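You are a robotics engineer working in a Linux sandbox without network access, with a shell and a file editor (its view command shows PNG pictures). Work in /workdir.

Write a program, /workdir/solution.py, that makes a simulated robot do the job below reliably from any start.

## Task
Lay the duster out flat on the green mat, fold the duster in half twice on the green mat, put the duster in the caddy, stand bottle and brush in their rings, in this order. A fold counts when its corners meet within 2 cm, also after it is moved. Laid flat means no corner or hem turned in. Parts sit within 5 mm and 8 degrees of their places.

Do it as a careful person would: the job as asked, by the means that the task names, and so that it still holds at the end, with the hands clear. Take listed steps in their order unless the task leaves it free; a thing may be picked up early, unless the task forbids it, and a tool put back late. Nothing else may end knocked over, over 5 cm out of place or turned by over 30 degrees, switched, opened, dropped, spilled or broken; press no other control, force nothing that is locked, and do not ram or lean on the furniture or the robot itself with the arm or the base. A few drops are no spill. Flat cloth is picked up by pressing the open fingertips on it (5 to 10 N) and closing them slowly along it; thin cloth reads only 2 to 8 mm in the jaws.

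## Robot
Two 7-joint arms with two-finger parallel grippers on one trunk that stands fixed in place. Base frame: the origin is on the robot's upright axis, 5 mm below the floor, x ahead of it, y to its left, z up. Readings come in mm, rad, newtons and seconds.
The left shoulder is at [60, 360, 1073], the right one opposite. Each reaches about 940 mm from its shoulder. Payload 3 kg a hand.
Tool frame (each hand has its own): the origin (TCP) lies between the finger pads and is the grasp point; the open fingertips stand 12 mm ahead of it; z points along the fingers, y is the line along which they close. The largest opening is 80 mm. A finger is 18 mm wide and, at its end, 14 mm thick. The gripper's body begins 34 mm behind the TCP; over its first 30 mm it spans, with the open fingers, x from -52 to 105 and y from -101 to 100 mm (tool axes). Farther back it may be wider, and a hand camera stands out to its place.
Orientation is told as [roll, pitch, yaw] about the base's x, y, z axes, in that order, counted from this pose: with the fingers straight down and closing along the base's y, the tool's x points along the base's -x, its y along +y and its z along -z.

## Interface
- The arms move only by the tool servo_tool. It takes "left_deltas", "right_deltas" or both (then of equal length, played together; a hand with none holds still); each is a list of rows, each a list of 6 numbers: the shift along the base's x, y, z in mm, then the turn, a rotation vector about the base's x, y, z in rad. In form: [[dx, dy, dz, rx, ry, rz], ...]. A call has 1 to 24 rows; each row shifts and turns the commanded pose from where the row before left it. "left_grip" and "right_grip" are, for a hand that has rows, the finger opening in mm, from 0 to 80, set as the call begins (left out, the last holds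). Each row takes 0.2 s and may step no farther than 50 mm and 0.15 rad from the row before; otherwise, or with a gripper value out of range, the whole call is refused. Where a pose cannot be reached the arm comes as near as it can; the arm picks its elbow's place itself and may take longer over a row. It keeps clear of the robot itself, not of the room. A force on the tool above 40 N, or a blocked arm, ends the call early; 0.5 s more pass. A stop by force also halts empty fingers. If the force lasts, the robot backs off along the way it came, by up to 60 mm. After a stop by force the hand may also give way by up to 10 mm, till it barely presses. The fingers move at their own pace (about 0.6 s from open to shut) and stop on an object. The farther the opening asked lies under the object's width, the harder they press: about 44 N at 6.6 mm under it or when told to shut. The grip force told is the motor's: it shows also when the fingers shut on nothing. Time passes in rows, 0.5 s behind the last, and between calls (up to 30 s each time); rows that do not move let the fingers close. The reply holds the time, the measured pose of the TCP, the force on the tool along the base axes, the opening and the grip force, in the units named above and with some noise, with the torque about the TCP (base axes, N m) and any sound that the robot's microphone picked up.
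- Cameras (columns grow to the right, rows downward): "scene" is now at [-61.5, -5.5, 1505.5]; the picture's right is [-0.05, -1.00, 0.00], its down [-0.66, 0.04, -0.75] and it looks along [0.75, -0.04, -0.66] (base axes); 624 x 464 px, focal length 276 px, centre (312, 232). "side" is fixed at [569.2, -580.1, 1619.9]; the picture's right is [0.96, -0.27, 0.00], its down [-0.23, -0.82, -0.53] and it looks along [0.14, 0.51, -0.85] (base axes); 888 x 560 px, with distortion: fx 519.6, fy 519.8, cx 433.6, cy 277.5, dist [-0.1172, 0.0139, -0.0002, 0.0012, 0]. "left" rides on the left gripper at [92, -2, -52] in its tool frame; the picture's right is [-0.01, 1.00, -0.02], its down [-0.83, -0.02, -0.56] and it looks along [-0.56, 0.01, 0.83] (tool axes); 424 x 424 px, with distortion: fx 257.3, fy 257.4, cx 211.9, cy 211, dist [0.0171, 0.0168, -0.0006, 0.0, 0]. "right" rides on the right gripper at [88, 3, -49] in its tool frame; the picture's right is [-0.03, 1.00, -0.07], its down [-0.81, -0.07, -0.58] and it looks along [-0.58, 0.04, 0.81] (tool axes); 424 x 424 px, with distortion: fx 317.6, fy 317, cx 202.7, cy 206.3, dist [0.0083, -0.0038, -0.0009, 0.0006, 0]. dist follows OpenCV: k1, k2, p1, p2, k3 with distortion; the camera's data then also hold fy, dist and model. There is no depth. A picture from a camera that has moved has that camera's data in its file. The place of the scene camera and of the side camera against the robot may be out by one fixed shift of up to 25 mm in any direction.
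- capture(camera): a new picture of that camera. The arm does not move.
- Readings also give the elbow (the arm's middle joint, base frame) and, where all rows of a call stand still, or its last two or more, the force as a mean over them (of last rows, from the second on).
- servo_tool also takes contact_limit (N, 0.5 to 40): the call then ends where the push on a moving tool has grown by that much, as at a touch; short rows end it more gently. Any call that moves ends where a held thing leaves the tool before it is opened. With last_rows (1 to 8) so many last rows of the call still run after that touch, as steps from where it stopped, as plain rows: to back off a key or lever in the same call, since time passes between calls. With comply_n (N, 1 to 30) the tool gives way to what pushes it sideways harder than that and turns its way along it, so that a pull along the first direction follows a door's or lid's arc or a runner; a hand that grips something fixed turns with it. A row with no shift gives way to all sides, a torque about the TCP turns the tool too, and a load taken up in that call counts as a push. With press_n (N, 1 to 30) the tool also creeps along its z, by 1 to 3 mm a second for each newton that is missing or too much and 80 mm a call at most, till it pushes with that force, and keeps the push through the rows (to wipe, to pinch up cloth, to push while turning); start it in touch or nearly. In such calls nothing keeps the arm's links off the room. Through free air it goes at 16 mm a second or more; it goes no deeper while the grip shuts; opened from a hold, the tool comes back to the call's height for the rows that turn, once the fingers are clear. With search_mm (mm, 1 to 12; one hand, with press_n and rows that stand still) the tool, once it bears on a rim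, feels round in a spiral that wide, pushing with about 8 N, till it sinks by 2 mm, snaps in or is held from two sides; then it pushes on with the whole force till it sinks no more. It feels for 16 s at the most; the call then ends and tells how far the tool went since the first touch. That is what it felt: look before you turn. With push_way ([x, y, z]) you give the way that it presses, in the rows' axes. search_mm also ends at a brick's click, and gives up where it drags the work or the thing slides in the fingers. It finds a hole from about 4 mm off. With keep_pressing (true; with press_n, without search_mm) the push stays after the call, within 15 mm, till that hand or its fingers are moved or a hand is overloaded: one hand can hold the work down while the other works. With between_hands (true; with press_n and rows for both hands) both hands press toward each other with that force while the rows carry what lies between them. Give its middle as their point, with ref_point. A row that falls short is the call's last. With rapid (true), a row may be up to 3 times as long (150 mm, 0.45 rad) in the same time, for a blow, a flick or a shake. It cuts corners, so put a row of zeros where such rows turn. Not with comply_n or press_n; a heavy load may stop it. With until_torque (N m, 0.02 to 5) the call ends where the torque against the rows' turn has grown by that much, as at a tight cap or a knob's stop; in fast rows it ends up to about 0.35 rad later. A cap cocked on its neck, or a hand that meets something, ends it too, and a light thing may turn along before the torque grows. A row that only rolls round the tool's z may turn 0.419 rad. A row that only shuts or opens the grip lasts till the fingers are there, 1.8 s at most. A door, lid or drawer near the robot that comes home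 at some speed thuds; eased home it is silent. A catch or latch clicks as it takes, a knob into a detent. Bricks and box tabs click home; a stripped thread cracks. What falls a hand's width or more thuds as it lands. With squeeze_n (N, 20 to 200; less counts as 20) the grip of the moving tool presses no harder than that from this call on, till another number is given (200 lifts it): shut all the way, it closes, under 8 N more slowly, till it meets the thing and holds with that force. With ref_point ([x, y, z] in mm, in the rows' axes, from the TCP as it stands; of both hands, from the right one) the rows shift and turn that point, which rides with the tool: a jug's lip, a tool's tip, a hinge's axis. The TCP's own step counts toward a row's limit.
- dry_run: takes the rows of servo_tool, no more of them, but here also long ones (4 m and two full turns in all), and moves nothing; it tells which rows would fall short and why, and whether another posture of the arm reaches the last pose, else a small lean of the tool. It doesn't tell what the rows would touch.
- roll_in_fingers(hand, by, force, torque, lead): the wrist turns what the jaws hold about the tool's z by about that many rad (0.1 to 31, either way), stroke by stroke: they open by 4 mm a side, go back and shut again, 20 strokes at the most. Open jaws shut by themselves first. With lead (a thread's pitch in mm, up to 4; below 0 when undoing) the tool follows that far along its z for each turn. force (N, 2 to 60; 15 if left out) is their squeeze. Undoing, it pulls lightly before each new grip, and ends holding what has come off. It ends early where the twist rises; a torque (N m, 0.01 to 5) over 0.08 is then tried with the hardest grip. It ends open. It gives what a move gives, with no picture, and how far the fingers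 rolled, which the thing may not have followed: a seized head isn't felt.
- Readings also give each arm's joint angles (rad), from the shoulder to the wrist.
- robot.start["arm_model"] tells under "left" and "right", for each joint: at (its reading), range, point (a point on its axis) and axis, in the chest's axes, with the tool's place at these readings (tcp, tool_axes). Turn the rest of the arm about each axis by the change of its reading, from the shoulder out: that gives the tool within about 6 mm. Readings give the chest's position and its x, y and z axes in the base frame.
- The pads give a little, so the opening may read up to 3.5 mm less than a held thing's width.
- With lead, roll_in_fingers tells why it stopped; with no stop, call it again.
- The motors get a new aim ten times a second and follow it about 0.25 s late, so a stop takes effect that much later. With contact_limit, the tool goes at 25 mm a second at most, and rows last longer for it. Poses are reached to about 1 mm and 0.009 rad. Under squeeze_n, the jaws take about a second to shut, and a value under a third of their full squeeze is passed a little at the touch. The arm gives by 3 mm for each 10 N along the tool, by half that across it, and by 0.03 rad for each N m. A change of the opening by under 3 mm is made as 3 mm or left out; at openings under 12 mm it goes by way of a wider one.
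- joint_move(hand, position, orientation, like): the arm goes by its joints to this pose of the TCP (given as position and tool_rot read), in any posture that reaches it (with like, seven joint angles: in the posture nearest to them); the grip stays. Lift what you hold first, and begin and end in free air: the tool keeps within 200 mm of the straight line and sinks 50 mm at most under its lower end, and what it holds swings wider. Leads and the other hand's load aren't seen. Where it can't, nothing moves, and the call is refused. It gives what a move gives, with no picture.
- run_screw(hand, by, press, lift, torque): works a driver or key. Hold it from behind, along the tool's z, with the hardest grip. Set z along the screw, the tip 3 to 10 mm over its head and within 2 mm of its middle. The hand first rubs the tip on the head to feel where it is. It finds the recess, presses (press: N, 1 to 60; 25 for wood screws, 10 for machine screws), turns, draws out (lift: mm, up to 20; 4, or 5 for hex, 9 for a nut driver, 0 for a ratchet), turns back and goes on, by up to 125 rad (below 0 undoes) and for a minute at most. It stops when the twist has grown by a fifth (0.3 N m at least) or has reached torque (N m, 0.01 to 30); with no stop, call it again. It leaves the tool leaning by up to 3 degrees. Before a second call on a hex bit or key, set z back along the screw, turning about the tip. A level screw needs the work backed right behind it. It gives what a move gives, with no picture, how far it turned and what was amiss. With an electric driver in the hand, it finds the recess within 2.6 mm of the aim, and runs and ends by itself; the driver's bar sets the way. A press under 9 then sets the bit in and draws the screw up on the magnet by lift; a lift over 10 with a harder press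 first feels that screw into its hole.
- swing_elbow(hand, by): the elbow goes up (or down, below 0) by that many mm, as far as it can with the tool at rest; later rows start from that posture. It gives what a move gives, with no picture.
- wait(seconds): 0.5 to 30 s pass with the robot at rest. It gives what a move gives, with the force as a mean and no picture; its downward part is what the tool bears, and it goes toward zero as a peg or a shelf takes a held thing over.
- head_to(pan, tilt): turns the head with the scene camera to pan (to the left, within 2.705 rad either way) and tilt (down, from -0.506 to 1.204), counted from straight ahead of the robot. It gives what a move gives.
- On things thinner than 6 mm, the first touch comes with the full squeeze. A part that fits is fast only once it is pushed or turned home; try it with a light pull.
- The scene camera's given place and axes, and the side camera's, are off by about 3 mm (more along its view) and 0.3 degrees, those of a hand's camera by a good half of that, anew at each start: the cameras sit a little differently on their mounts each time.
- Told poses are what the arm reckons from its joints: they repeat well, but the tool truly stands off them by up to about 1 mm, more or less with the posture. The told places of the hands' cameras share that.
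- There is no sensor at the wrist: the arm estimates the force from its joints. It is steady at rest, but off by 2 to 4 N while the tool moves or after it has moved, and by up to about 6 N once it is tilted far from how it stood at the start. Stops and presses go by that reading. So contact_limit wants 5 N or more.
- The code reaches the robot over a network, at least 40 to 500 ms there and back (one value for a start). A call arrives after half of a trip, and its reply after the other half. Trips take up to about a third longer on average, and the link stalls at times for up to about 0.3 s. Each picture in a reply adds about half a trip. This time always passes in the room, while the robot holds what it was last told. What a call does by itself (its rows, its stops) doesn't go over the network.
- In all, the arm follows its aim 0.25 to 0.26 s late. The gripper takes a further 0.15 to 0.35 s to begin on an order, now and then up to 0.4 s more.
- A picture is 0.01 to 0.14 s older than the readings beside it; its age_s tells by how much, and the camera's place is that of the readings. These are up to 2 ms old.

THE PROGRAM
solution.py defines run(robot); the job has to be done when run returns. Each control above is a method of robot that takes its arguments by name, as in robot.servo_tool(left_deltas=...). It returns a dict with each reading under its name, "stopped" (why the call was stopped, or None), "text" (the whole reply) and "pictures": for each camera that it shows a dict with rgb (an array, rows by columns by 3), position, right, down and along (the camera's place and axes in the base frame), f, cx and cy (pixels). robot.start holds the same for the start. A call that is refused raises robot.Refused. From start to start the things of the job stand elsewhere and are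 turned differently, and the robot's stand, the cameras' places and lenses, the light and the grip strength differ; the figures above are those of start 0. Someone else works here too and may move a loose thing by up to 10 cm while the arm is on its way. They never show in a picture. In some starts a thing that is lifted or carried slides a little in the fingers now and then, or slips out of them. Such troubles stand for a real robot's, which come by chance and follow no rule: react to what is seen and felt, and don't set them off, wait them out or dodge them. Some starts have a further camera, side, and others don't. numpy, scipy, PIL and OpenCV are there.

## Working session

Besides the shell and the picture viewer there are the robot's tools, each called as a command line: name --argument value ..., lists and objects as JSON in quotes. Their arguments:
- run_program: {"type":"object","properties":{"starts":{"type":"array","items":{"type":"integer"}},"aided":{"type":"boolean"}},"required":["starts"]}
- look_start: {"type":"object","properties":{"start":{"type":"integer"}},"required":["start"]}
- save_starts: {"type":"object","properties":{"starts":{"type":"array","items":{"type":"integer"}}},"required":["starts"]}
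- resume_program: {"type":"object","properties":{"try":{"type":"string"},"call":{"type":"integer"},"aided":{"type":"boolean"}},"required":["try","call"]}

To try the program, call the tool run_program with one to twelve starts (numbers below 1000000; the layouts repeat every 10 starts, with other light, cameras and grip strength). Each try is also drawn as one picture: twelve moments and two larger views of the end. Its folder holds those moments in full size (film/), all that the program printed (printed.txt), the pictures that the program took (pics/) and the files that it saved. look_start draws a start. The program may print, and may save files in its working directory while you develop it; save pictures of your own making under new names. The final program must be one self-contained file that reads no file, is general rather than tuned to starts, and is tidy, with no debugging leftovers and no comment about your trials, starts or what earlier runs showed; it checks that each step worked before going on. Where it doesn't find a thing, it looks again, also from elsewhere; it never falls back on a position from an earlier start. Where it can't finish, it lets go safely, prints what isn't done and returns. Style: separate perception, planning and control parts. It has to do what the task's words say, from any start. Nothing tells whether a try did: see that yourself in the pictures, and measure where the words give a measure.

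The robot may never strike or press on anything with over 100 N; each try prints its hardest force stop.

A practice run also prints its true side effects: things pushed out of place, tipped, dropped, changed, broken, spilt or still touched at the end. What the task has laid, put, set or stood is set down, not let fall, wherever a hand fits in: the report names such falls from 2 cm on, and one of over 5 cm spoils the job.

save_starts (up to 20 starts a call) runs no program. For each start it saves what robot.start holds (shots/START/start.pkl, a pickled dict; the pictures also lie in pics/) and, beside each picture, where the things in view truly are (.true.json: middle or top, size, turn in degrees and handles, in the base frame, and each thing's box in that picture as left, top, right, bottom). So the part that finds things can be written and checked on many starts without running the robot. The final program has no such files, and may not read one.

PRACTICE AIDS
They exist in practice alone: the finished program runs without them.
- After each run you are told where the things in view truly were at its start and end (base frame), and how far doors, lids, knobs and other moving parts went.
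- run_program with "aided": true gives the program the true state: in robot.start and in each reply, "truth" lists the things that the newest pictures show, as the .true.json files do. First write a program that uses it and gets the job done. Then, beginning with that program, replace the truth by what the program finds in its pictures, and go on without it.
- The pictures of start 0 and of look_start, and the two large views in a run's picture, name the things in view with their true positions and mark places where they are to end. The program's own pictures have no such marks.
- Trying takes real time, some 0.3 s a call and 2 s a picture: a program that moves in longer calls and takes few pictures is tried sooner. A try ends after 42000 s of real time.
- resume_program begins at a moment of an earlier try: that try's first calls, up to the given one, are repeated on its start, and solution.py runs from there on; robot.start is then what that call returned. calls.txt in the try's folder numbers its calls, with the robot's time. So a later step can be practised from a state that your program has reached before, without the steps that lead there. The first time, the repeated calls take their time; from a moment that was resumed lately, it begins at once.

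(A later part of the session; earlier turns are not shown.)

```bash
cd /workdir && ls && ls dev && wc -l src/*.py && cat dev/build.py && cat dev/x1.py && cat dev/tail.py
```

```text
dev
pics
runs
shots
solution.py
src
start0
tmp
base.py
build.py
cal1.py
cal2.py
cv.py
e1.py
e10.py
e11.py
e12.py
e13.py
e2.py
e3.py
e4.py
e5.py
e6.py
e7.py
e8.py
e9.py
ed.py
f1.py
f1opts.py
f2.py
fp.py
fs.py
kin.py
lg.sh
lib.py
m2.py
mkset.py
mont.py
reach.py
reg1.py
rs.py
show.py
sp.py
sq.py
st.py
stv.py
tail.py
test_plan.py
test_static.py
x1.py
x2.py
x3.py
x4.py
x5.py
x6.py
x7.py
  170 src/p1_geometry.py
  433 src/p2_perception.py
  510 src/p3_planning.py
  139 src/p4_control.py
  554 src/p5_job.py
 1806 total
import sys,glob,re
src="".join(open(f).read().rstrip()+"\n\n\n" for f in sorted(glob.glob('/workdir/src/p*.py'))).rstrip()+"\n"
if sys.argv[1:]==['final']:
    src="".join(l for l in src.splitlines(True) if not l.rstrip().endswith('#D'))
else:
    src+=open('/workdir/dev/tail.py').read()+"".join(open(f).read() for f in sys.argv[1:])
compile(src,'solution.py','exec'); open('/workdir/solution.py','w').write(src); print(len(src.splitlines()),'lines')

import ast,builtins,symtable
G={}; import os; os.chdir('/workdir/tmp'); exec(compile(src,'solution.py','exec'),G)
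def walk(t):
    for y in t.get_symbols():
        if t.get_name()!='top' and y.is_global() and y.is_referenced() and y.get_name() not in G and not hasattr(builtins,y.get_name()): print('UNDEFINED',t.get_name(),y.get_name())
    for c in t.get_children(): walk(c)
walk(symtable.symtable(src,'s','exec'))
tree=ast.parse(src); attrs={}
for c in [n for n in tree.body if isinstance(n,ast.ClassDef)]:
    attrs[c.name]=set(dir(G[c.name]))|{n.attr for n in ast.walk(c) if isinstance(n,ast.Attribute) and isinstance(n.ctx,ast.Store)}
for c in tree.body:
    for n in ast.walk(c):
        if isinstance(n,ast.Attribute):
            o=ast.unparse(n.value).split('.')[-1]; k={'rig':'Rig','planner':'Planner','job':'Job','chart':'Chart','quad':'Quad','self':getattr(c,'name',None)}.get(o)
            if k in attrs and n.attr not in attrs[k] and k!='_Spy': print('NO ATTR',n.lineno,ast.unparse(n))
PEEK = False
def peek(job, hands): tell("peek")
def hook_tip(job, tip):
    C = own(); log("tip error", tip.point - C[2, :2], tip.inward, tip.angle)
    return tip


# ---- debug tail
import time, pickle, traceback, builtins
np.set_printoptions(precision=1, suppress=True, linewidth=220, legacy="1.25")
_LOG = open("log.txt", "w"); _G = dict(n=0, truth={}, t0=time.time(), t=0, job=None, views=[])
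def log(*a): builtins.print(f"[{time.time()-_G['t0']:4.0f}/{_G['t']:5.1f}]", *[round(x, 2) if isinstance(x, float) else x for x in a], file=_LOG, flush=True)
def own():
    d = _G["truth"].get("duster")
    return _G["job"].rig.frame.from_base(np.array(d["own_corners"])) if d else None
def tell(tag):
    C = own()
    if C is None: return
    d = _G["truth"]["duster"]; near = [f"{i}{j}:{length(C[i] - C[j]):.0f}/{length((C[i] - C[j])[:2]):.0f}" for i in range(4) for j in range(i + 1, 4) if length(C[i] - C[j]) < 90]
    if len(near) == 6:
        a = heading(C.mean(0) - _G["job"].rig.frame.from_base(d["centre"])) - np.pi / 4; D = (C - C[1]) @ turn(UP, a)
        near.append("STK " + "".join(str(D[i].round().astype(int).tolist()) for i in (0, 3, 2)).replace(" ", "") + f" {cdist(C, C).max():.0f}/{cdist(C[:, :2], C[:, :2]).max():.0f}")
    log("  TRUE", tag, C.round().astype(int).tolist(), "open", d["lies_open"], "top", round(d["top_z"] - _G["job"].rig.frame.origin[2]), *near)
def show(charts, borders, tag="v"):
    for chart in charts:
        im = np.uint8((chart.rgb / chart.view.white * 200).clip(0, 255))[..., ::-1].copy(); im[~chart.seen] //= 2
        for b in borders:
            q = np.int32((b - chart.corner) / chart.cell); im[q[::3, 0], q[::3, 1]] = (255, 255, 0)
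        im = im[::-1, ::-1].copy(); C = own()
        for i, q in enumerate(C if C is not None else []):
            r, c = np.array(im.shape[:2]) - 1 - np.int32((chart.drawn(q[:2], q[2]) - chart.corner) / chart.cell)
            cv2.circle(im, (int(c), int(r)), 3, (255, 0, 0), 1); cv2.putText(im, str(i), (int(c) + 5, int(r)), 0, 0.5, (255, 0, 0))
        _G["n"] += 1; cv2.imwrite(f"{tag}{_G['n']:02d}.png", im)
    if tag == "v": tell(f"v{_G['n']}")
def true_part(part):
    t = _G["truth"].get({"bottle": "shelf cleaner bottle", "brush": "round shelf brush"}[part.name])
    return _G["job"].rig.frame.from_base(t["centre"]) if t else np.full(3, np.nan)
def true_tilt(part): return _G["truth"].get({"bottle": "shelf cleaner bottle", "brush": "round shelf brush"}[part.name], {}).get("tilt")
def true_ring(near):
    t = _G["truth"].get("caddy"); F = _G["job"].rig.frame
    if not t: return np.full(2, np.nan)
    return min((F.from_base(t["centre"])[:2] + spin(RING_OFFSET * (1, k), np.radians(t["yaw"] + 90) - F.yaw) for k in (1, -1)), key=lambda c: length(c - near))
def true_bay():
    T = _G["truth"]
    return spin(np.subtract(T["duster"]["centre"], T["caddy_top"]["top"])[:2], -np.radians(T["caddy_top"]["yaw"] + 90)) if "caddy_top" in T else None
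_REC = {}
def rec(key, **kw):
    rig = _G["job"].rig; d = _G["truth"].get("duster")
    _REC[key] = dict(kw, C=own(), centre=d and rig.frame.from_base(d["centre"]), pose={h: tuple(rig.pose(h)) for h in HANDS}, w={h: rig.opening(h) for h in HANDS}, call=_G.get("calls"), view=len(_G["views"]), edge=_G["job"].table.edge)
def peek(job, hands):
    if PEEK:
        for h in hands: job.rig.look(h)
        tell("peek")
def variant(*v):
    x = v[_G["rng"].integers(len(v))]; log("VARIANT", x); return x
PEEK = False
def hook_tip(job, tip): return tip
def hook_task(job, left): return False
def hook_offset(): return 0
def save_state(job, tag):
    r = job.rig; s = r.robot.start
    _REC["state_" + tag] = dict(call=_G["calls"], arm_model=s["arm_model"], frame=(r.frame.origin, r.frame.yaw), table=tuple(job.table), whites=r.whites, caddy=(*job.caddy[:3], [tuple(x) for x in job.caddy.rings]), spots={p.name: v for p, v in job.spots.items()}, resting=set(job.resting))
    log("STATE", tag, _G["calls"])
class _Spy:
    def __init__(self, robot): self._r = robot; self.start = self._note(robot.start); self.Refused = robot.Refused
    def _note(self, r):
        _G["t"] = r.get("time_s", _G["t"]); tr = r.get("truth") or []
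        for t in tr.get("things", tr) if isinstance(tr, dict) else tr: _G["truth"][t["name"] + ("_top" if "top" in t else "")] = t
        if _G["job"] and own() is not None: _REC["last"] = dict(C=own(), centre=_G["job"].rig.frame.from_base(_G["truth"]["duster"]["centre"]))
        return r
    def __getattr__(self, name):
        def call(**kw):
            r = self._note(getattr(self._r, name)(**kw)); _G["calls"] = _G.get("calls", 0) + 1
            if r.get("stopped") and ("contact_limit" not in kw or "40" in r["stopped"]): log("  STOP", name, r["stopped"][:150])
            return r
        return call
_init, _look, _run = Job.__init__, Rig.look, run
def _spy_init(self, robot): _G["job"] = self; _init(self, robot)
def _spy_look(self, camera):
    v = _look(self, camera); _G["views"].append(dict(camera=camera, picture=v.picture, white=v.white, free=v.free, truth=dict(_G["truth"]), frame=(self.frame.origin, self.frame.yaw), n=_G["n"], t=_G["t"])); return v
Job.__init__, Rig.look = _spy_init, _spy_look
def setup(robot): pass
def run(robot):
    _G["rng"] = np.random.default_rng(int(sum(1000 * p["f"] + p["cx"] for p in robot.start["pictures"].values())))
    setup(robot)
    try: _run(_Spy(robot))
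    except Exception: log(traceback.format_exc())
    log("END calls", _G.get("calls")); pickle.dump(_REC, open("rec.pkl", "wb")); pickle.dump(dict(views=_G["views"], table=_G["job"].table and tuple(_G["job"].table)), open("views.pkl", "wb"))
```

```bash
cd /workdir && cat src/p1_geometry.py src/p2_perception.py
```

```text
"""Spread a duster on the mat, fold it twice, stow it in the caddy and stand bottle and brush in their rings.

Lengths are in mm and angles in rad. Once the table has been surveyed, everything is reckoned in the work
frame: origin in the middle of the mat, x away from the table's near edge, y to the left, z up.
"""
from collections import namedtuple
from contextlib import suppress
from functools import partial
from itertools import cycle, product

import cv2
import numpy as np
from scipy.ndimage import map_coordinates
from scipy.optimize import least_squares
from scipy.spatial.distance import cdist
from scipy.spatial.transform import Rotation

HANDS = ("left", "right")
SIDE = {"left": 1.0, "right": -1.0}
AHEAD, LEFT, UP = np.eye(3)
FINGERS_DOWN = np.diag([-1.0, 1.0, -1.0])
FINGERTIP = 12.0
WIDE_OPEN = 80.0

USUAL_TABLE_HEIGHT = 750.0
DUSTER_SIDE = 319.0
LAYER = 4.0
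CADDY_HALF = np.array([144.5, 105.0])
CADDY_TAPER = 2.5
CADDY_RIM = 35.0
CADDY_FLOOR = 4.0
BAY_OFFSET = 40.0
RING_HEIGHT = 40.0
RING_OFFSET = np.array([103.0, 50.0])

Pose = namedtuple("Pose", "point axes")
Place = namedtuple("Place", "centre yaw")
Ring = namedtuple("Ring", "centre radius")
Caddy = namedtuple("Caddy", "centre yaw bay rings")
Table = namedtuple("Table", "edge mat_half")
Box = namedtuple("Box", "centre yaw half rounding top")
Tip = namedtuple("Tip", "point inward angle")
Plan = namedtuple("Plan", "hand poses postures score")
Pair = namedtuple("Pair", "plans score")
Rescue = namedtuple("Rescue", "plan height score")
Stance = namedtuple("Stance", "foot head axis")
# A round part: its profile as (height, radius), the spans of height that have its colour (the top first) or are
# finely streaked, the height of its head, the other heights at which it can be gripped, and how the hand may roll.
Part = namedtuple("Part", "name colour profile coloured streaked head grips rolls")

BOTTLE = Part("bottle", "blue",
              ((0, 0), (0, 24.5), (98, 24.5), (108, 20), (116, 11), (119, 11), (120, 12.3), (142, 13.5), (142, 0)),
              ((120, 142), (27, 47)), (), 132.0, (82.0, 58.0, 34.0), (0.0,))
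BRUSH = Part("brush", "wood",
             ((0, 0), (0, 20), (30, 21), (46, 21), (54, 11), (68, 11), (78, 16.5), (89, 16), (95, 9), (96, 0)),
             ((30, 95),), ((1, 29),), 82.0, (38.0, 14.0), (0.0, -0.3, 0.3))
PARTS = (BOTTLE, BRUSH)


class Failure(Exception):
    """The job cannot be finished."""


class Setback(Failure):
    """A step did not go as planned, and may be tried again."""


# ----------------------------------------------------------------------------------------------------------------
# Geometry
# ----------------------------------------------------------------------------------------------------------------

def length(vector):
    return np.linalg.norm(vector, axis=-1)


def distance(points, others):
    return cdist(points, others).min()


def unit(vector):
    return vector / np.maximum(length(vector), 1e-9)[..., None]


def at(point, height=0.0):
    return np.array([point[0], point[1], height], float)


def heading(vector):
    return np.arctan2(vector[1], vector[0])


def towards(angle):
    return np.array([np.cos(angle), np.sin(angle)])


def wrap(angle, period=2 * np.pi):
    return (angle + period / 2) % period - period / 2


def spin(points, angle):
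    """Turns points of the plane about its origin."""
    return np.asarray(points, float) @ np.array([towards(angle), towards(angle + np.pi / 2)])


def turn(axis, angle):
    return Rotation.from_rotvec(angle * unit(axis)).as_matrix()


def upright(yaw):
    """Fingers down and closing across the heading yaw, with the camera behind them."""
    return turn(UP, yaw) @ FINGERS_DOWN


def level_jaws(yaw, dip, skew, flip):
    """Jaws around a sheet that leaves them along the heading yaw, sloping down by dip.

    The fingers point skew to the left of that in the sheet's plane; flip (1 or -1) puts the camera left or right.
    """
    return turn(UP, yaw) @ turn(LEFT, dip) @ turn(UP, skew) @ np.c_[flip * LEFT, flip * UP, AHEAD]


def shifted(pose, shift):
    return Pose(pose.point + shift, pose.axes)


def raised(pose, height):
    return shifted(pose, height * UP)


def box_points(xs, ys, zs):
    return np.array(np.meshgrid(xs, ys, zs), float).reshape(3, -1).T


def resampled(line, spacing):
    """Evenly spaced points along a line of straight pieces."""
    run = np.r_[0, np.cumsum(length(np.diff(line, axis=0)))]
    return np.stack([np.interp(np.arange(0, run[-1], spacing), run, part) for part in np.transpose(line)], axis=1)


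def fit_line(points):
    """A point on the line through the points, and its direction."""
    dx, dy, x, y = cv2.fitLine(np.float32(points), cv2.DIST_HUBER, 0, 0.01, 0.01).ravel()
    return np.array([x, y], float), np.array([dx, dy], float)


def crossing(first, second):
    along = np.linalg.lstsq(np.c_[first[1], -second[1]], second[0] - first[0], rcond=None)[0][0]
    return first[0] + along * first[1]


def off_line(points, line):
    return (points - line[0]) @ spin(line[1], np.pi / 2)


def girth(part, height):
    """How wide the part is at that height."""
    return 2 * np.interp(height, *np.transpose(part.profile))


class Frame:
    """A frame that is shifted against the robot's base and turned about the vertical."""

    def __init__(self, origin, yaw):
        self.origin, self.yaw, self.axes = np.asarray(origin, float), yaw, turn(UP, yaw)

    def from_base(self, point):
        return (np.asarray(point, float) - self.origin) @ self.axes

    def to_base(self, point):
        return self.origin + self.axes @ point
# ----------------------------------------------------------------------------------------------------------------
# Perception
# ----------------------------------------------------------------------------------------------------------------

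def table_white(rgb):
    """The colour that the pale table top has in this picture."""
    pixels = cv2.blur(np.float32(rgb), (5, 5)).reshape(-1, 3)
    pixels = pixels[pixels.max(axis=1) <= max(248, pixels.max(axis=1).min())]
    paleness = pixels.min(axis=1)
    return np.median(pixels[paleness >= np.percentile(paleness, 75)], axis=0) + 4


def colours(rgb, white):
    """Redness, yellowness and light, as log ratios against the table top."""
    red, green, blue = np.log((rgb + 4) / white).transpose(2, 0, 1)
    return red - green, green - blue, (red + green) / 2


class View:
    """A picture with its camera. Blockers are point clouds whose hulls hide the scene."""

    def __init__(self, picture, frame, white, blockers=()):
        self.picture, self.white = picture, white
        self.eye = frame.from_base(picture["position"])
        self.axes = frame.axes.T @ np.c_[picture["right"], picture["down"], picture["along"]]
        self.rgb = cv2.GaussianBlur(np.float32(picture["rgb"]), (0, 0), 0.6)
        self.free = np.ones(self.rgb.shape[:2], np.uint8)
        for points in blockers:
            cv2.fillConvexPoly(self.free, cv2.convexHull(np.int32(self.pixels(points))), 0)

    def pixels(self, points):
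        picture = self.picture
        local = (points - self.eye) @ self.axes
        depth = np.maximum(local[..., 2], 1.0)
        x, y = local[..., 0] / depth, local[..., 1] / depth
        k1, k2, p1, p2, k3 = picture.get("dist", np.zeros(5))
        r2 = np.minimum(x * x + y * y, 3.0)
        scale = 1 + r2 * (k1 + r2 * (k2 + r2 * k3))
        column = x * scale + 2 * p1 * x * y + p2 * (r2 + 2 * x * x)
        row = y * scale + 2 * p2 * x * y + p1 * (r2 + 2 * y * y)
        return np.stack([picture["f"] * column + picture["cx"],
                         picture.get("fy", picture["f"]) * row + picture["cy"]], axis=-1).clip(-5000, 5000)


class Chart:
    """A view redrawn on a level plane. Rows run along x."""

    def __init__(self, view, centre, half, height, cell=1.0):
        self.view, self.height, self.cell = view, height, cell
        self.corner = np.asarray(centre, float)[:2] - half
        xs, ys = (np.arange(0, 2 * h, cell) for h in np.broadcast_to(half, 2))
        self.grid = self.corner + np.stack(np.meshgrid(xs, ys, indexing="ij"), axis=-1)
        pixels = np.float32(view.pixels(np.dstack([self.grid, np.full(self.grid.shape[:2], height)])))
        self.seen = cv2.remap(view.free, pixels, None, cv2.INTER_NEAREST) > 0
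        rgb = cv2.remap(view.rgb, pixels, None, cv2.INTER_LINEAR, borderMode=cv2.BORDER_REPLICATE)
        self.rgb = rgb  #D
        self.redness, self.yellowness, self.light = colours(rgb, view.white)

    def mask(self, colour):
        red, yellow = self.redness, self.yellowness
        return self.seen & {
            "green": (red < -0.16) & (yellow > 0.3 * red - 0.03),
            "yellow": (yellow > 0.36) & (yellow > 1.8 * red) & (red > -0.16),
            "red": (red > 0.2) & (yellow < 0.55 * red + 0.05),
            "blue": (red < -0.25) & (yellow < -0.15),
            "wood": (red > 0.05) & (yellow > 0.03) & (red + yellow > 0.2) & (yellow < 0.8),
        }[colour]

    def morph(self, mask, operation, radius):
        size = 2 * max(1, round(radius / self.cell)) + 1
        disc = cv2.getStructuringElement(cv2.MORPH_ELLIPSE, (size, size))
        return cv2.morphologyEx(np.uint8(mask), operation, disc) > 0

    def outlines(self, mask, least_area):
        """Outer borders of the mask's patches, the largest first."""
        contours = cv2.findContours(np.uint8(mask), cv2.RETR_EXTERNAL, cv2.CHAIN_APPROX_NONE)[0]
        borders = [self.corner + self.cell * contour[:, 0, ::-1] for contour in contours]
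        return sorted((border for border in borders if area(border) >= least_area), key=area, reverse=True)

    def inside(self, polygon):
        cells = np.int32(np.round((polygon - self.corner) / self.cell))[:, ::-1]
        return cv2.fillPoly(np.zeros(self.seen.shape, np.uint8), [np.ascontiguousarray(cells)], 1) > 0

    def sample(self, layer, points):
        return map_coordinates(np.float32(layer), np.moveaxis((points - self.corner) / self.cell, -1, 0), order=1)

    def in_sight(self, points):
        """Which of the points lie clear of the picture's border and of the fingers."""
        return self.sample(self.morph(np.pad(self.seen[1:-1, 1:-1], 1), cv2.MORPH_ERODE, 3), points) > 0.5

    def scale(self, height):
        """How much larger than life the chart draws what lies at that height."""
        return (self.view.eye[2] - self.height) / (self.view.eye[2] - height)

    def drawn(self, points, height):
        """Where the chart draws points that lie at that height."""
        return self.view.eye[:2] + (points - self.view.eye[:2]) * self.scale(height)


def area(polygon):
    return cv2.contourArea(np.float32(polygon))


def bounding_box(points):
    """The tightest rectangle: its place, turned by 45 degrees at most, and its half sizes."""
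    (x, y), _, degrees = cv2.minAreaRect(np.float32(points))
    yaw = wrap(np.radians(degrees), np.pi / 2)
    return Place(np.array([x, y]), yaw), np.ptp(spin(points, -yaw), axis=0) / 2


def rectangle(place, half):
    return place.centre + spin(np.array([[-1, 1], [1, 1], [1, -1], [-1, -1]]) * half, place.yaw)


def spot_patch(view, colour, centre, half, height, least_area):
    """The middle of the largest patch of that colour, or None."""
    chart = Chart(view, centre, half, height, cell=3.0)
    borders = chart.outlines(chart.morph(chart.mask(colour), cv2.MORPH_CLOSE, 6), least_area)
    return bounding_box(borders[0])[0].centre if borders else None


def mat_height(views, centre):
    """The height at which two views draw the mat alike."""
    def mismatch(height, layer, cell):
        first, second = (Chart(view, centre, 240.0, height, cell) for view in views)
        mat = first.morph(first.mask("green") | second.mask("green"), cv2.MORPH_DILATE, 4)
        shared = mat & first.seen & second.seen
        if shared.sum() < 200:
            return np.inf
        difference = (getattr(first, layer) - getattr(second, layer))[shared]
        return np.abs(difference - np.median(difference)).mean()

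    rough = min(np.arange(-120.0, 121.0, 6.0), key=lambda height: mismatch(height, "redness", 4.0))
    return min(rough + np.arange(-8.0, 8.1, 0.5), key=lambda height: mismatch(height, "light", 2.0))


def find_mat(views, centre, height):
    """The mat's place and half sizes, or None."""
    charts = [Chart(view, centre, 340.0, height) for view in views]
    green = np.any([chart.mask("green") for chart in charts], axis=0)
    green = charts[0].morph(charts[0].morph(green, cv2.MORPH_CLOSE, 3), cv2.MORPH_OPEN, 3)
    borders = charts[0].outlines(green, 50000)
    return bounding_box(borders[0]) if borders else None


def find_table_edge(view, mat_half):
    """The x of the table's near edge, which runs along the mat's, or None."""
    chart = Chart(view, (-mat_half[0] - 66, 0), np.array([60.0, mat_half[1]]), 0.0, cell=0.5)
    steps = sum(np.abs(layer[4:] - layer[:-4]) for layer in (chart.light, chart.redness, chart.yellowness))
    profile = np.median(steps * (chart.seen[4:] & chart.seen[:-4]), axis=1)
    profile -= np.median(profile)
    if profile.max() < 0.02:
        return None
    row = np.flatnonzero(profile > 0.6 * profile.max())[-1]
    rows = np.arange(max(0, row - 8), row + 1)
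    return np.average(chart.grid[rows + 2, 0, 0], weights=profile[rows].clip(0) ** 2)


def find_ring(chart, near):
    """The bright circular rim close to that point, and how clearly it shows."""
    spokes = towards(np.linspace(0, 2 * np.pi, 40, endpoint=False)).T
    radii = np.arange(20.0, 38.1, 0.5)
    for reach, step in ((10.0, 1.0), (1.0, 0.25)):
        centres = near + box_points(*[np.arange(-reach, reach + 0.01, step)] * 2, [0])[:, :2]
        light = chart.sample(chart.light, centres[:, None, None] + radii[:, None, None] * spokes)
        ridge = (2 * light[:, 7:-7] - light[:, :-14] - light[:, 14:]).clip(-0.4, 0.4).mean(axis=2)
        best, size = np.unravel_index(ridge.argmax(), ridge.shape)
        near = centres[best]
    return Ring(near, radii[size + 7]), ridge.max()


def fit_caddy(view, near):
    """The place of the caddy's rim, with the yaw along its long side, or None."""
    chart = Chart(view, near, 300.0, CADDY_RIM)
    borders = chart.outlines(chart.morph(chart.mask("yellow"), cv2.MORPH_CLOSE, 2), 25000)
    if not borders:
        return None
    border = borders[0][chart.in_sight(borders[0])][::2]
    core = chart.outlines(chart.morph(chart.inside(borders[0]), cv2.MORPH_OPEN, 30), 20000)
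    if not core or len(border) < 150:
        return None

    def misfit(guess):
        points, eye = (spin(p - guess[:2], -guess[2]) for p in (border, view.eye[:2]))
        rim = np.array([-CADDY_HALF, CADDY_HALF])
        foot = eye + (rim - CADDY_TAPER * np.sign(rim) - eye) * chart.scale(0.0)
        return np.maximum(np.minimum(rim, foot)[0] - points, points - np.maximum(rim, foot)[1]).max(axis=1)

    box = bounding_box(core[0])[0]
    fit = min((least_squares(misfit, [*box.centre, box.yaw + quarter], loss="cauchy", f_scale=2.0,
                             x_scale=[1, 1, 0.01]) for quarter in (0, np.pi / 2)), key=lambda f: f.cost)
    return Place(fit.x[:2], fit.x[2]) if np.mean(np.abs(fit.fun) < 4) > 0.6 else None


def find_caddy(view, near, known=None):
    """The caddy with its bay and its rings, the wider ring first, or None. Its yaw points from bay to rings."""
    place = fit_caddy(view, near)
    if place is None:
        return None
    if known:
        return moved_caddy(known, place.centre - known.centre, wrap(place.yaw - known.yaw, np.pi))
    centre, yaw = place
    tops = Chart(view, centre, 200.0, RING_HEIGHT, cell=0.7)
    ends = {end: [find_ring(tops, centre + spin(RING_OFFSET * (1, side), end)) for side in (-1, 1)]
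            for end in (yaw, yaw + np.pi)}
    yaw = max(ends, key=lambda end: sum(clarity for _, clarity in ends[end]))
    rings = sorted((ring for ring, _ in ends[yaw]), key=lambda ring: -ring.radius)
    return Caddy(centre, yaw, centre - BAY_OFFSET * towards(yaw), rings)


def moved_caddy(caddy, shift, angle):
    centre, yaw = caddy.centre + shift, caddy.yaw + angle
    rings = [Ring(centre + spin(ring.centre - caddy.centre, angle), ring.radius) for ring in caddy.rings]
    return Caddy(centre, yaw, centre - BAY_OFFSET * towards(yaw), rings)


def caddy_shadow(chart, caddy, margin):
    """The cells in which the chart draws the caddy."""
    corners = np.vstack([chart.drawn(rectangle(caddy, CADDY_HALF + margin), z) for z in (0.0, RING_HEIGHT)])
    return chart.inside(cv2.convexHull(np.float32(corners))[:, 0])


def caddy_strayed(view, caddy):
    """Whether the view shows some of the caddy beside its known place."""
    chart = Chart(view, caddy.centre, 280.0, CADDY_RIM / 2, cell=2.0)
    stray = chart.mask("yellow") & ~caddy_shadow(chart, caddy, 10) & (chart.light > -1.6)
    return bool(chart.outlines(chart.morph(stray, cv2.MORPH_OPEN, 4), 1200))


def find_part(view, part, near, reach, caddy=None):
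    """Where the part stands on the table within reach of that point and outside the given caddy, or None."""
    heights = np.linspace(*part.coloured[0], 24) - 0.01
    radii = girth(part, heights) / 2
    chart = Chart(view, near, reach + 70.0, heights.mean(), cell=0.7)

    def misfit(centre, points):
        return (cdist(points, chart.drawn(centre, heights[:, None])) - radii * chart.scale(heights)).min(axis=1)

    chart.seen &= misfit(near, chart.grid.reshape(-1, 2)).reshape(chart.seen.shape) < reach
    if caddy is not None:
        chart.seen &= ~caddy_shadow(chart, caddy, 3)
    fits = []
    for border in chart.outlines(chart.morph(chart.mask(part.colour), cv2.MORPH_OPEN, 3), 1.6 * radii.max() ** 2)[:6]:
        points = border[chart.in_sight(border)]
        if len(points) >= 50 and area(border) < 6000:
            fit = least_squares(misfit, border.mean(axis=0), loss="cauchy", args=(points,))
            fits.append((np.mean(np.abs(fit.fun) < 1.8), tuple(fit.x)))
    log("part", part.name, [(round(s, 2), np.array(c)) for s, c in fits])  #D
    return np.array(max(fits)[1]) if fits and max(fits)[0] > 0.6 else None


def part_tint(view, part, spot):
    """The colour of the standing part's head, as yellowness + i redness."""
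    chart = Chart(view, spot, 8.0, part.head)
    return complex(np.median(chart.yellowness), np.median(chart.redness))


class Likeness:
    """Tells how well a view bears out that a part of that tint has its head at a point and lies along an axis."""

    def __init__(self, view, part, tint):
        redness, yellowness, light = map(np.float32, colours(view.rgb, view.white))
        change = np.log((cv2.blur(yellowness, (3, 3)) + 1j * cv2.blur(redness, (3, 3)) + 1e-6) / tint) - 0.08
        alike = np.exp(-((change.real / 0.3) ** 2 + (change.imag / 0.18) ** 2) / (1 if part.streaked else 4))
        grain = cv2.GaussianBlur(np.abs(light - cv2.medianBlur(light, 5)) * (redness > -0.12), (0, 0), 2.5)
        streaks = (grain / (0.025 + 1.5 * np.median(grain)) - 1).clip(-1, 1)
        self.view = view
        self.cues = np.float32(np.dstack([(3 * alike - 1).clip(-1, 1), streaks]) * view.free[..., None])
        rim = resampled(part.profile, 5.0)
        (heights, radii), (rises, flares) = ((rim[1:] + rim[:-1]) / 2).T, np.diff(rim, axis=0).T
        spokes = towards((np.arange(12) + 0.5) * np.pi / 6).T
        self.skin = np.array([[at(r * spoke, h) for spoke in spokes] for h, r in zip(heights - part.head, radii)])
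        self.normals = np.array([[unit(at(dh * spoke, -dr)) for spoke in spokes] for dh, dr in zip(rises, flares)])
        self.areas = 5.0 * radii * np.pi / 6
        self.coloured, self.streaked, self.top = (sum((low <= heights) & (heights <= high + 1) for low, high in spans)
                                                  for spans in (part.coloured, part.streaked, part.coloured[:1]))

    def read(self, points):
        pixels = np.float32(self.view.pixels(points))
        return cv2.remap(self.cues, pixels.reshape(len(pixels), -1, 2), None, cv2.INTER_LINEAR).reshape(pixels.shape)

    def __call__(self, heads, axes):
        """For each head and axis: the area that agrees less that which does not, the same of the top, and its area."""
        sight = unit(self.view.eye - heads)
        aside = unit(np.cross(axes, sight))
        frames = np.stack([np.cross(aside, axes), aside, axes], axis=1)[:, None]
        skin, normals = heads[:, None, None] + self.skin @ frames, self.normals @ frames
        shown = np.einsum("nijk,nk->nij", normals, sight).clip(0) * self.areas[:, None]
        tinted, streaks = np.einsum("nijc,nij->cni", self.read(skin), shown)
        beside = self.read((skin + 6 * normals)[:, :, [2, 9]])[..., 0].clip(0).sum(axis=2)
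        shown = shown.sum(axis=2)
        agreed = np.where(self.coloured, tinted, 0.7 * self.streaked * streaks - 0.25 * (tinted + shown)) - 15 * beside
        sunk = (-3 - skin[..., 2].min(axis=(1, 2))).clip(0)
        return agreed.sum(axis=1) - 25 * sunk, agreed @ self.top - 25 * sunk, shown @ self.top


def find_stance(views, part, tint, near, reach):
    """How the part stands or lies within reach of that point, on whatever it may be, or None."""
    if len(views) < 2:
        return None
    judges, dice = [Likeness(view, part, tint) for view in views], np.random.default_rng(0)
    steps = np.arange(-reach, reach, 7.0)
    grid = (at(near) + box_points(steps, steps, np.arange(12.0, 190.0, 7.0))).reshape(len(steps), -1, 3)
    tinted = np.array([judge.read(grid)[..., 0] for judge in judges])
    heads = grid[(tinted.sum(axis=0) > 1.2) & (tinted.min(axis=0) > -0.1)]
    if not len(heads):
        return None
    heads, axes = dice.choice(heads, (16, 500)), unit(dice.normal(size=(16, 500, 3)) + 0.4 * UP)
    for spread in 0.8 ** np.arange(14):
        verdicts = [[judge(*tries) for tries in zip(heads, axes)] for judge in judges]
        agreed, top_agreed, top_area = np.sum(verdicts, axis=0).swapaxes(0, 1)
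        leaders = np.argsort(-agreed.max(axis=1))[:3 + int(13 * spread)]
        best = leaders, agreed[leaders].argmax(axis=1)
        head, axis, share = heads[best][0], axes[best][0], (top_agreed / top_area)[best][0]
        jitter = spread * dice.normal(size=(2, len(leaders), 80, 3)) * np.linspace(0, 1, 80)[:, None] ** 0.3
        heads, axes = heads[best][:, None] + 8 * jitter[0], unit(axes[best][:, None] + 0.25 * jitter[1])
    log("stance", part.name, head, axis, round(share, 2))  #D
    return Stance(head - part.head * axis, head, axis) if share > 0.33 else None


def stands_free(stance, caddy):
    """Whether the part stands upright on the table, outside the caddy."""
    outside = (np.abs(spin(stance.foot[:2] - caddy.centre, -caddy.yaw)) > CADDY_HALF).any()
    return outside and stance.axis[2] > 0.95 and stance.foot[2] < 16


def duster_mask(chart, table):
    """The red checks, and the pale ones between them. Beyond the table, deeper reds belong to other things."""
    red, on_table = chart.mask("red"), chart.grid[..., 0] > table.edge + 5
    if (red & on_table).any():
        depth = chart.redness - chart.light
        foreign = depth > np.percentile(depth[red & on_table], 92) + 0.2
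        red &= on_table | ~chart.morph(foreign, cv2.MORPH_DILATE, 2)
    red = chart.morph(red, cv2.MORPH_OPEN, 2) & (chart.grid[..., 0] > table.edge - 60)
    on_mat = (np.abs(chart.grid - chart.drawn(np.zeros(2), 0.0)) < table.mat_half * chart.scale(0.0) - 7).all(axis=2)
    pale = on_mat & chart.seen & ~chart.mask("green") & ~chart.morph(chart.mask("yellow"), cv2.MORPH_DILATE, 4)
    pale = chart.morph(pale, cv2.MORPH_OPEN, 3) & chart.morph(red, cv2.MORPH_DILATE, 24)
    return chart.morph(red | pale, cv2.MORPH_CLOSE, 15)


def find_duster(views, table, near, half, height):
    """The outline on which all the views agree, a point to each mm, or None."""
    charts = [Chart(view, near, half, height) for view in views]
    masks = [duster_mask(chart, table) for chart in charts]
    agreed = np.all([mask | ~chart.seen for mask, chart in zip(masks, charts)], axis=0) & np.any(masks, axis=0)
    borders = charts[0].outlines(agreed, 6000)
    show(charts, borders[:1])  #D
    return resampled(np.vstack([borders[0][::3], borders[0][:1]]), 1.0) if borders else None


def find_corner(view, table, near, outward, height):
    """The duster's corner that lies close to that point and faces outward, or None."""
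    chart = Chart(view, near, 80.0, height, cell=0.5)
    cloth = duster_mask(chart, table) & chart.seen & (length(chart.grid - near) < 45)
    if not cloth.any():
        return None
    points = chart.grid[cloth]
    reach = points @ unit(outward)
    corner = points[reach > reach.max() - 2].mean(axis=0) + 2 * unit(outward)
    show([chart], [corner + box_points(np.arange(-3, 4), np.arange(-3, 4), [0])[:, :2] / 2], "c")  #D
    return corner if length(corner - near) < 42 and chart.in_sight(corner[None])[0] else None


def middle(outline):
    moments = cv2.moments(np.float32(outline))
    return np.array([moments["m10"], moments["m01"]]) / moments["m00"]


def near_hem(outline, y):
    """The outline's least x around that y."""
    aside = np.abs(outline[:, 1] - y)
    return outline[aside < aside.min() + 14, 0].min()


def find_tips(outline, arm=22):
    """The pointed places of an outline."""
    before, after = (np.roll(outline, shift, axis=0) - outline for shift in (arm, -arm))
    angles = np.arccos(((before * after).sum(axis=1) / (length(before) * length(after))).clip(-1, 1))
    sharpest = np.min([np.roll(angles, shift) for shift in range(-arm, arm + 1)], axis=0)
    tips = [Tip(outline[k], unit(before[k] + after[k]), angles[k])
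            for k in np.flatnonzero((angles == sharpest) & (angles < 2.8))]
    return [tip for tip in tips
            if cv2.pointPolygonTest(np.float32(outline), tuple(tip.point + 6 * tip.inward), False) > 0]


def four_tips(outline):
    """The corners of the largest quadrilateral in the outline: near left, far left, far right, near right.

    A duster that lies askew is taken to be turned anticlockwise.
    """
    hull = cv2.convexHull(np.float32(outline[::2]))[:, 0].astype(float)
    spans = hull - hull[:, None]
    areas = np.einsum("ijx,ikx->ijk", spin(spans, np.pi / 2), spans)
    first, third = np.unravel_index(np.ptp(areas, axis=2).argmax(), areas.shape[:2])
    points = hull[[first, areas[first, third].argmax(), third, areas[first, third].argmin()]]
    return min((np.roll(points, k, axis=0) for k in range(4)), key=lambda corners: abs(square_yaw(corners) - 0.4))


def square_yaw(corners):
    sides = np.roll(corners, -1, axis=0) - corners
    return heading(sum(spin(side, k * np.pi / 2) for k, side in enumerate(sides)))


class Quad:
    """Four straight sides fitted to an outline that is turned by about yaw.

    Before that turn, the corners run near left, far left, far right, near right.
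    """

    def __init__(self, outline, yaw=0.0):
        self.outline = outline
        self.corners = spin(rectangle(*bounding_box(spin(outline, -yaw))), yaw)
        for _ in range(2):
            lines = [self.fit_side(start, end) for start, end in zip(self.corners, np.roll(self.corners, -1, axis=0))]
            self.corners = np.array([crossing(lines[k - 1], lines[k]) for k in range(4)])
        self.sides = length(np.roll(self.corners, -1, axis=0) - self.corners)
        self.centre, self.yaw = self.corners.mean(axis=0), square_yaw(self.corners)
        self.bluntness = cdist(self.corners, outline).min(axis=1)
        self.raggedness = np.abs([off_line(outline, line) for line in lines]).min(axis=0).max()

    def fit_side(self, start, end):
        line = start, unit(end - start)
        share = (self.outline - start) @ line[1] / max(length(end - start), 1.0)
        close = (np.abs(share - 0.5) < 0.4) & (np.abs(off_line(self.outline, line)) < 45)
        return fit_line(self.outline[close]) if close.sum() > 20 else line


def lies_flat(quad, table, slack):
    """Whether the outline is the whole square, but for that share. A pale corner does not show beside the mat."""
    unseen = length((np.abs(quad.corners) - table.mat_half + 7).clip(0))
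    diagonals = length(quad.corners[:2] - quad.corners[2:])
    return (min(quad.sides.min() / DUSTER_SIDE, area(quad.outline) / DUSTER_SIDE ** 2) > 1 - slack
            and np.ptp(diagonals) < 28 and (quad.bluntness < (unseen + 7).clip(14, 24)).all() and quad.raggedness < 17)
```

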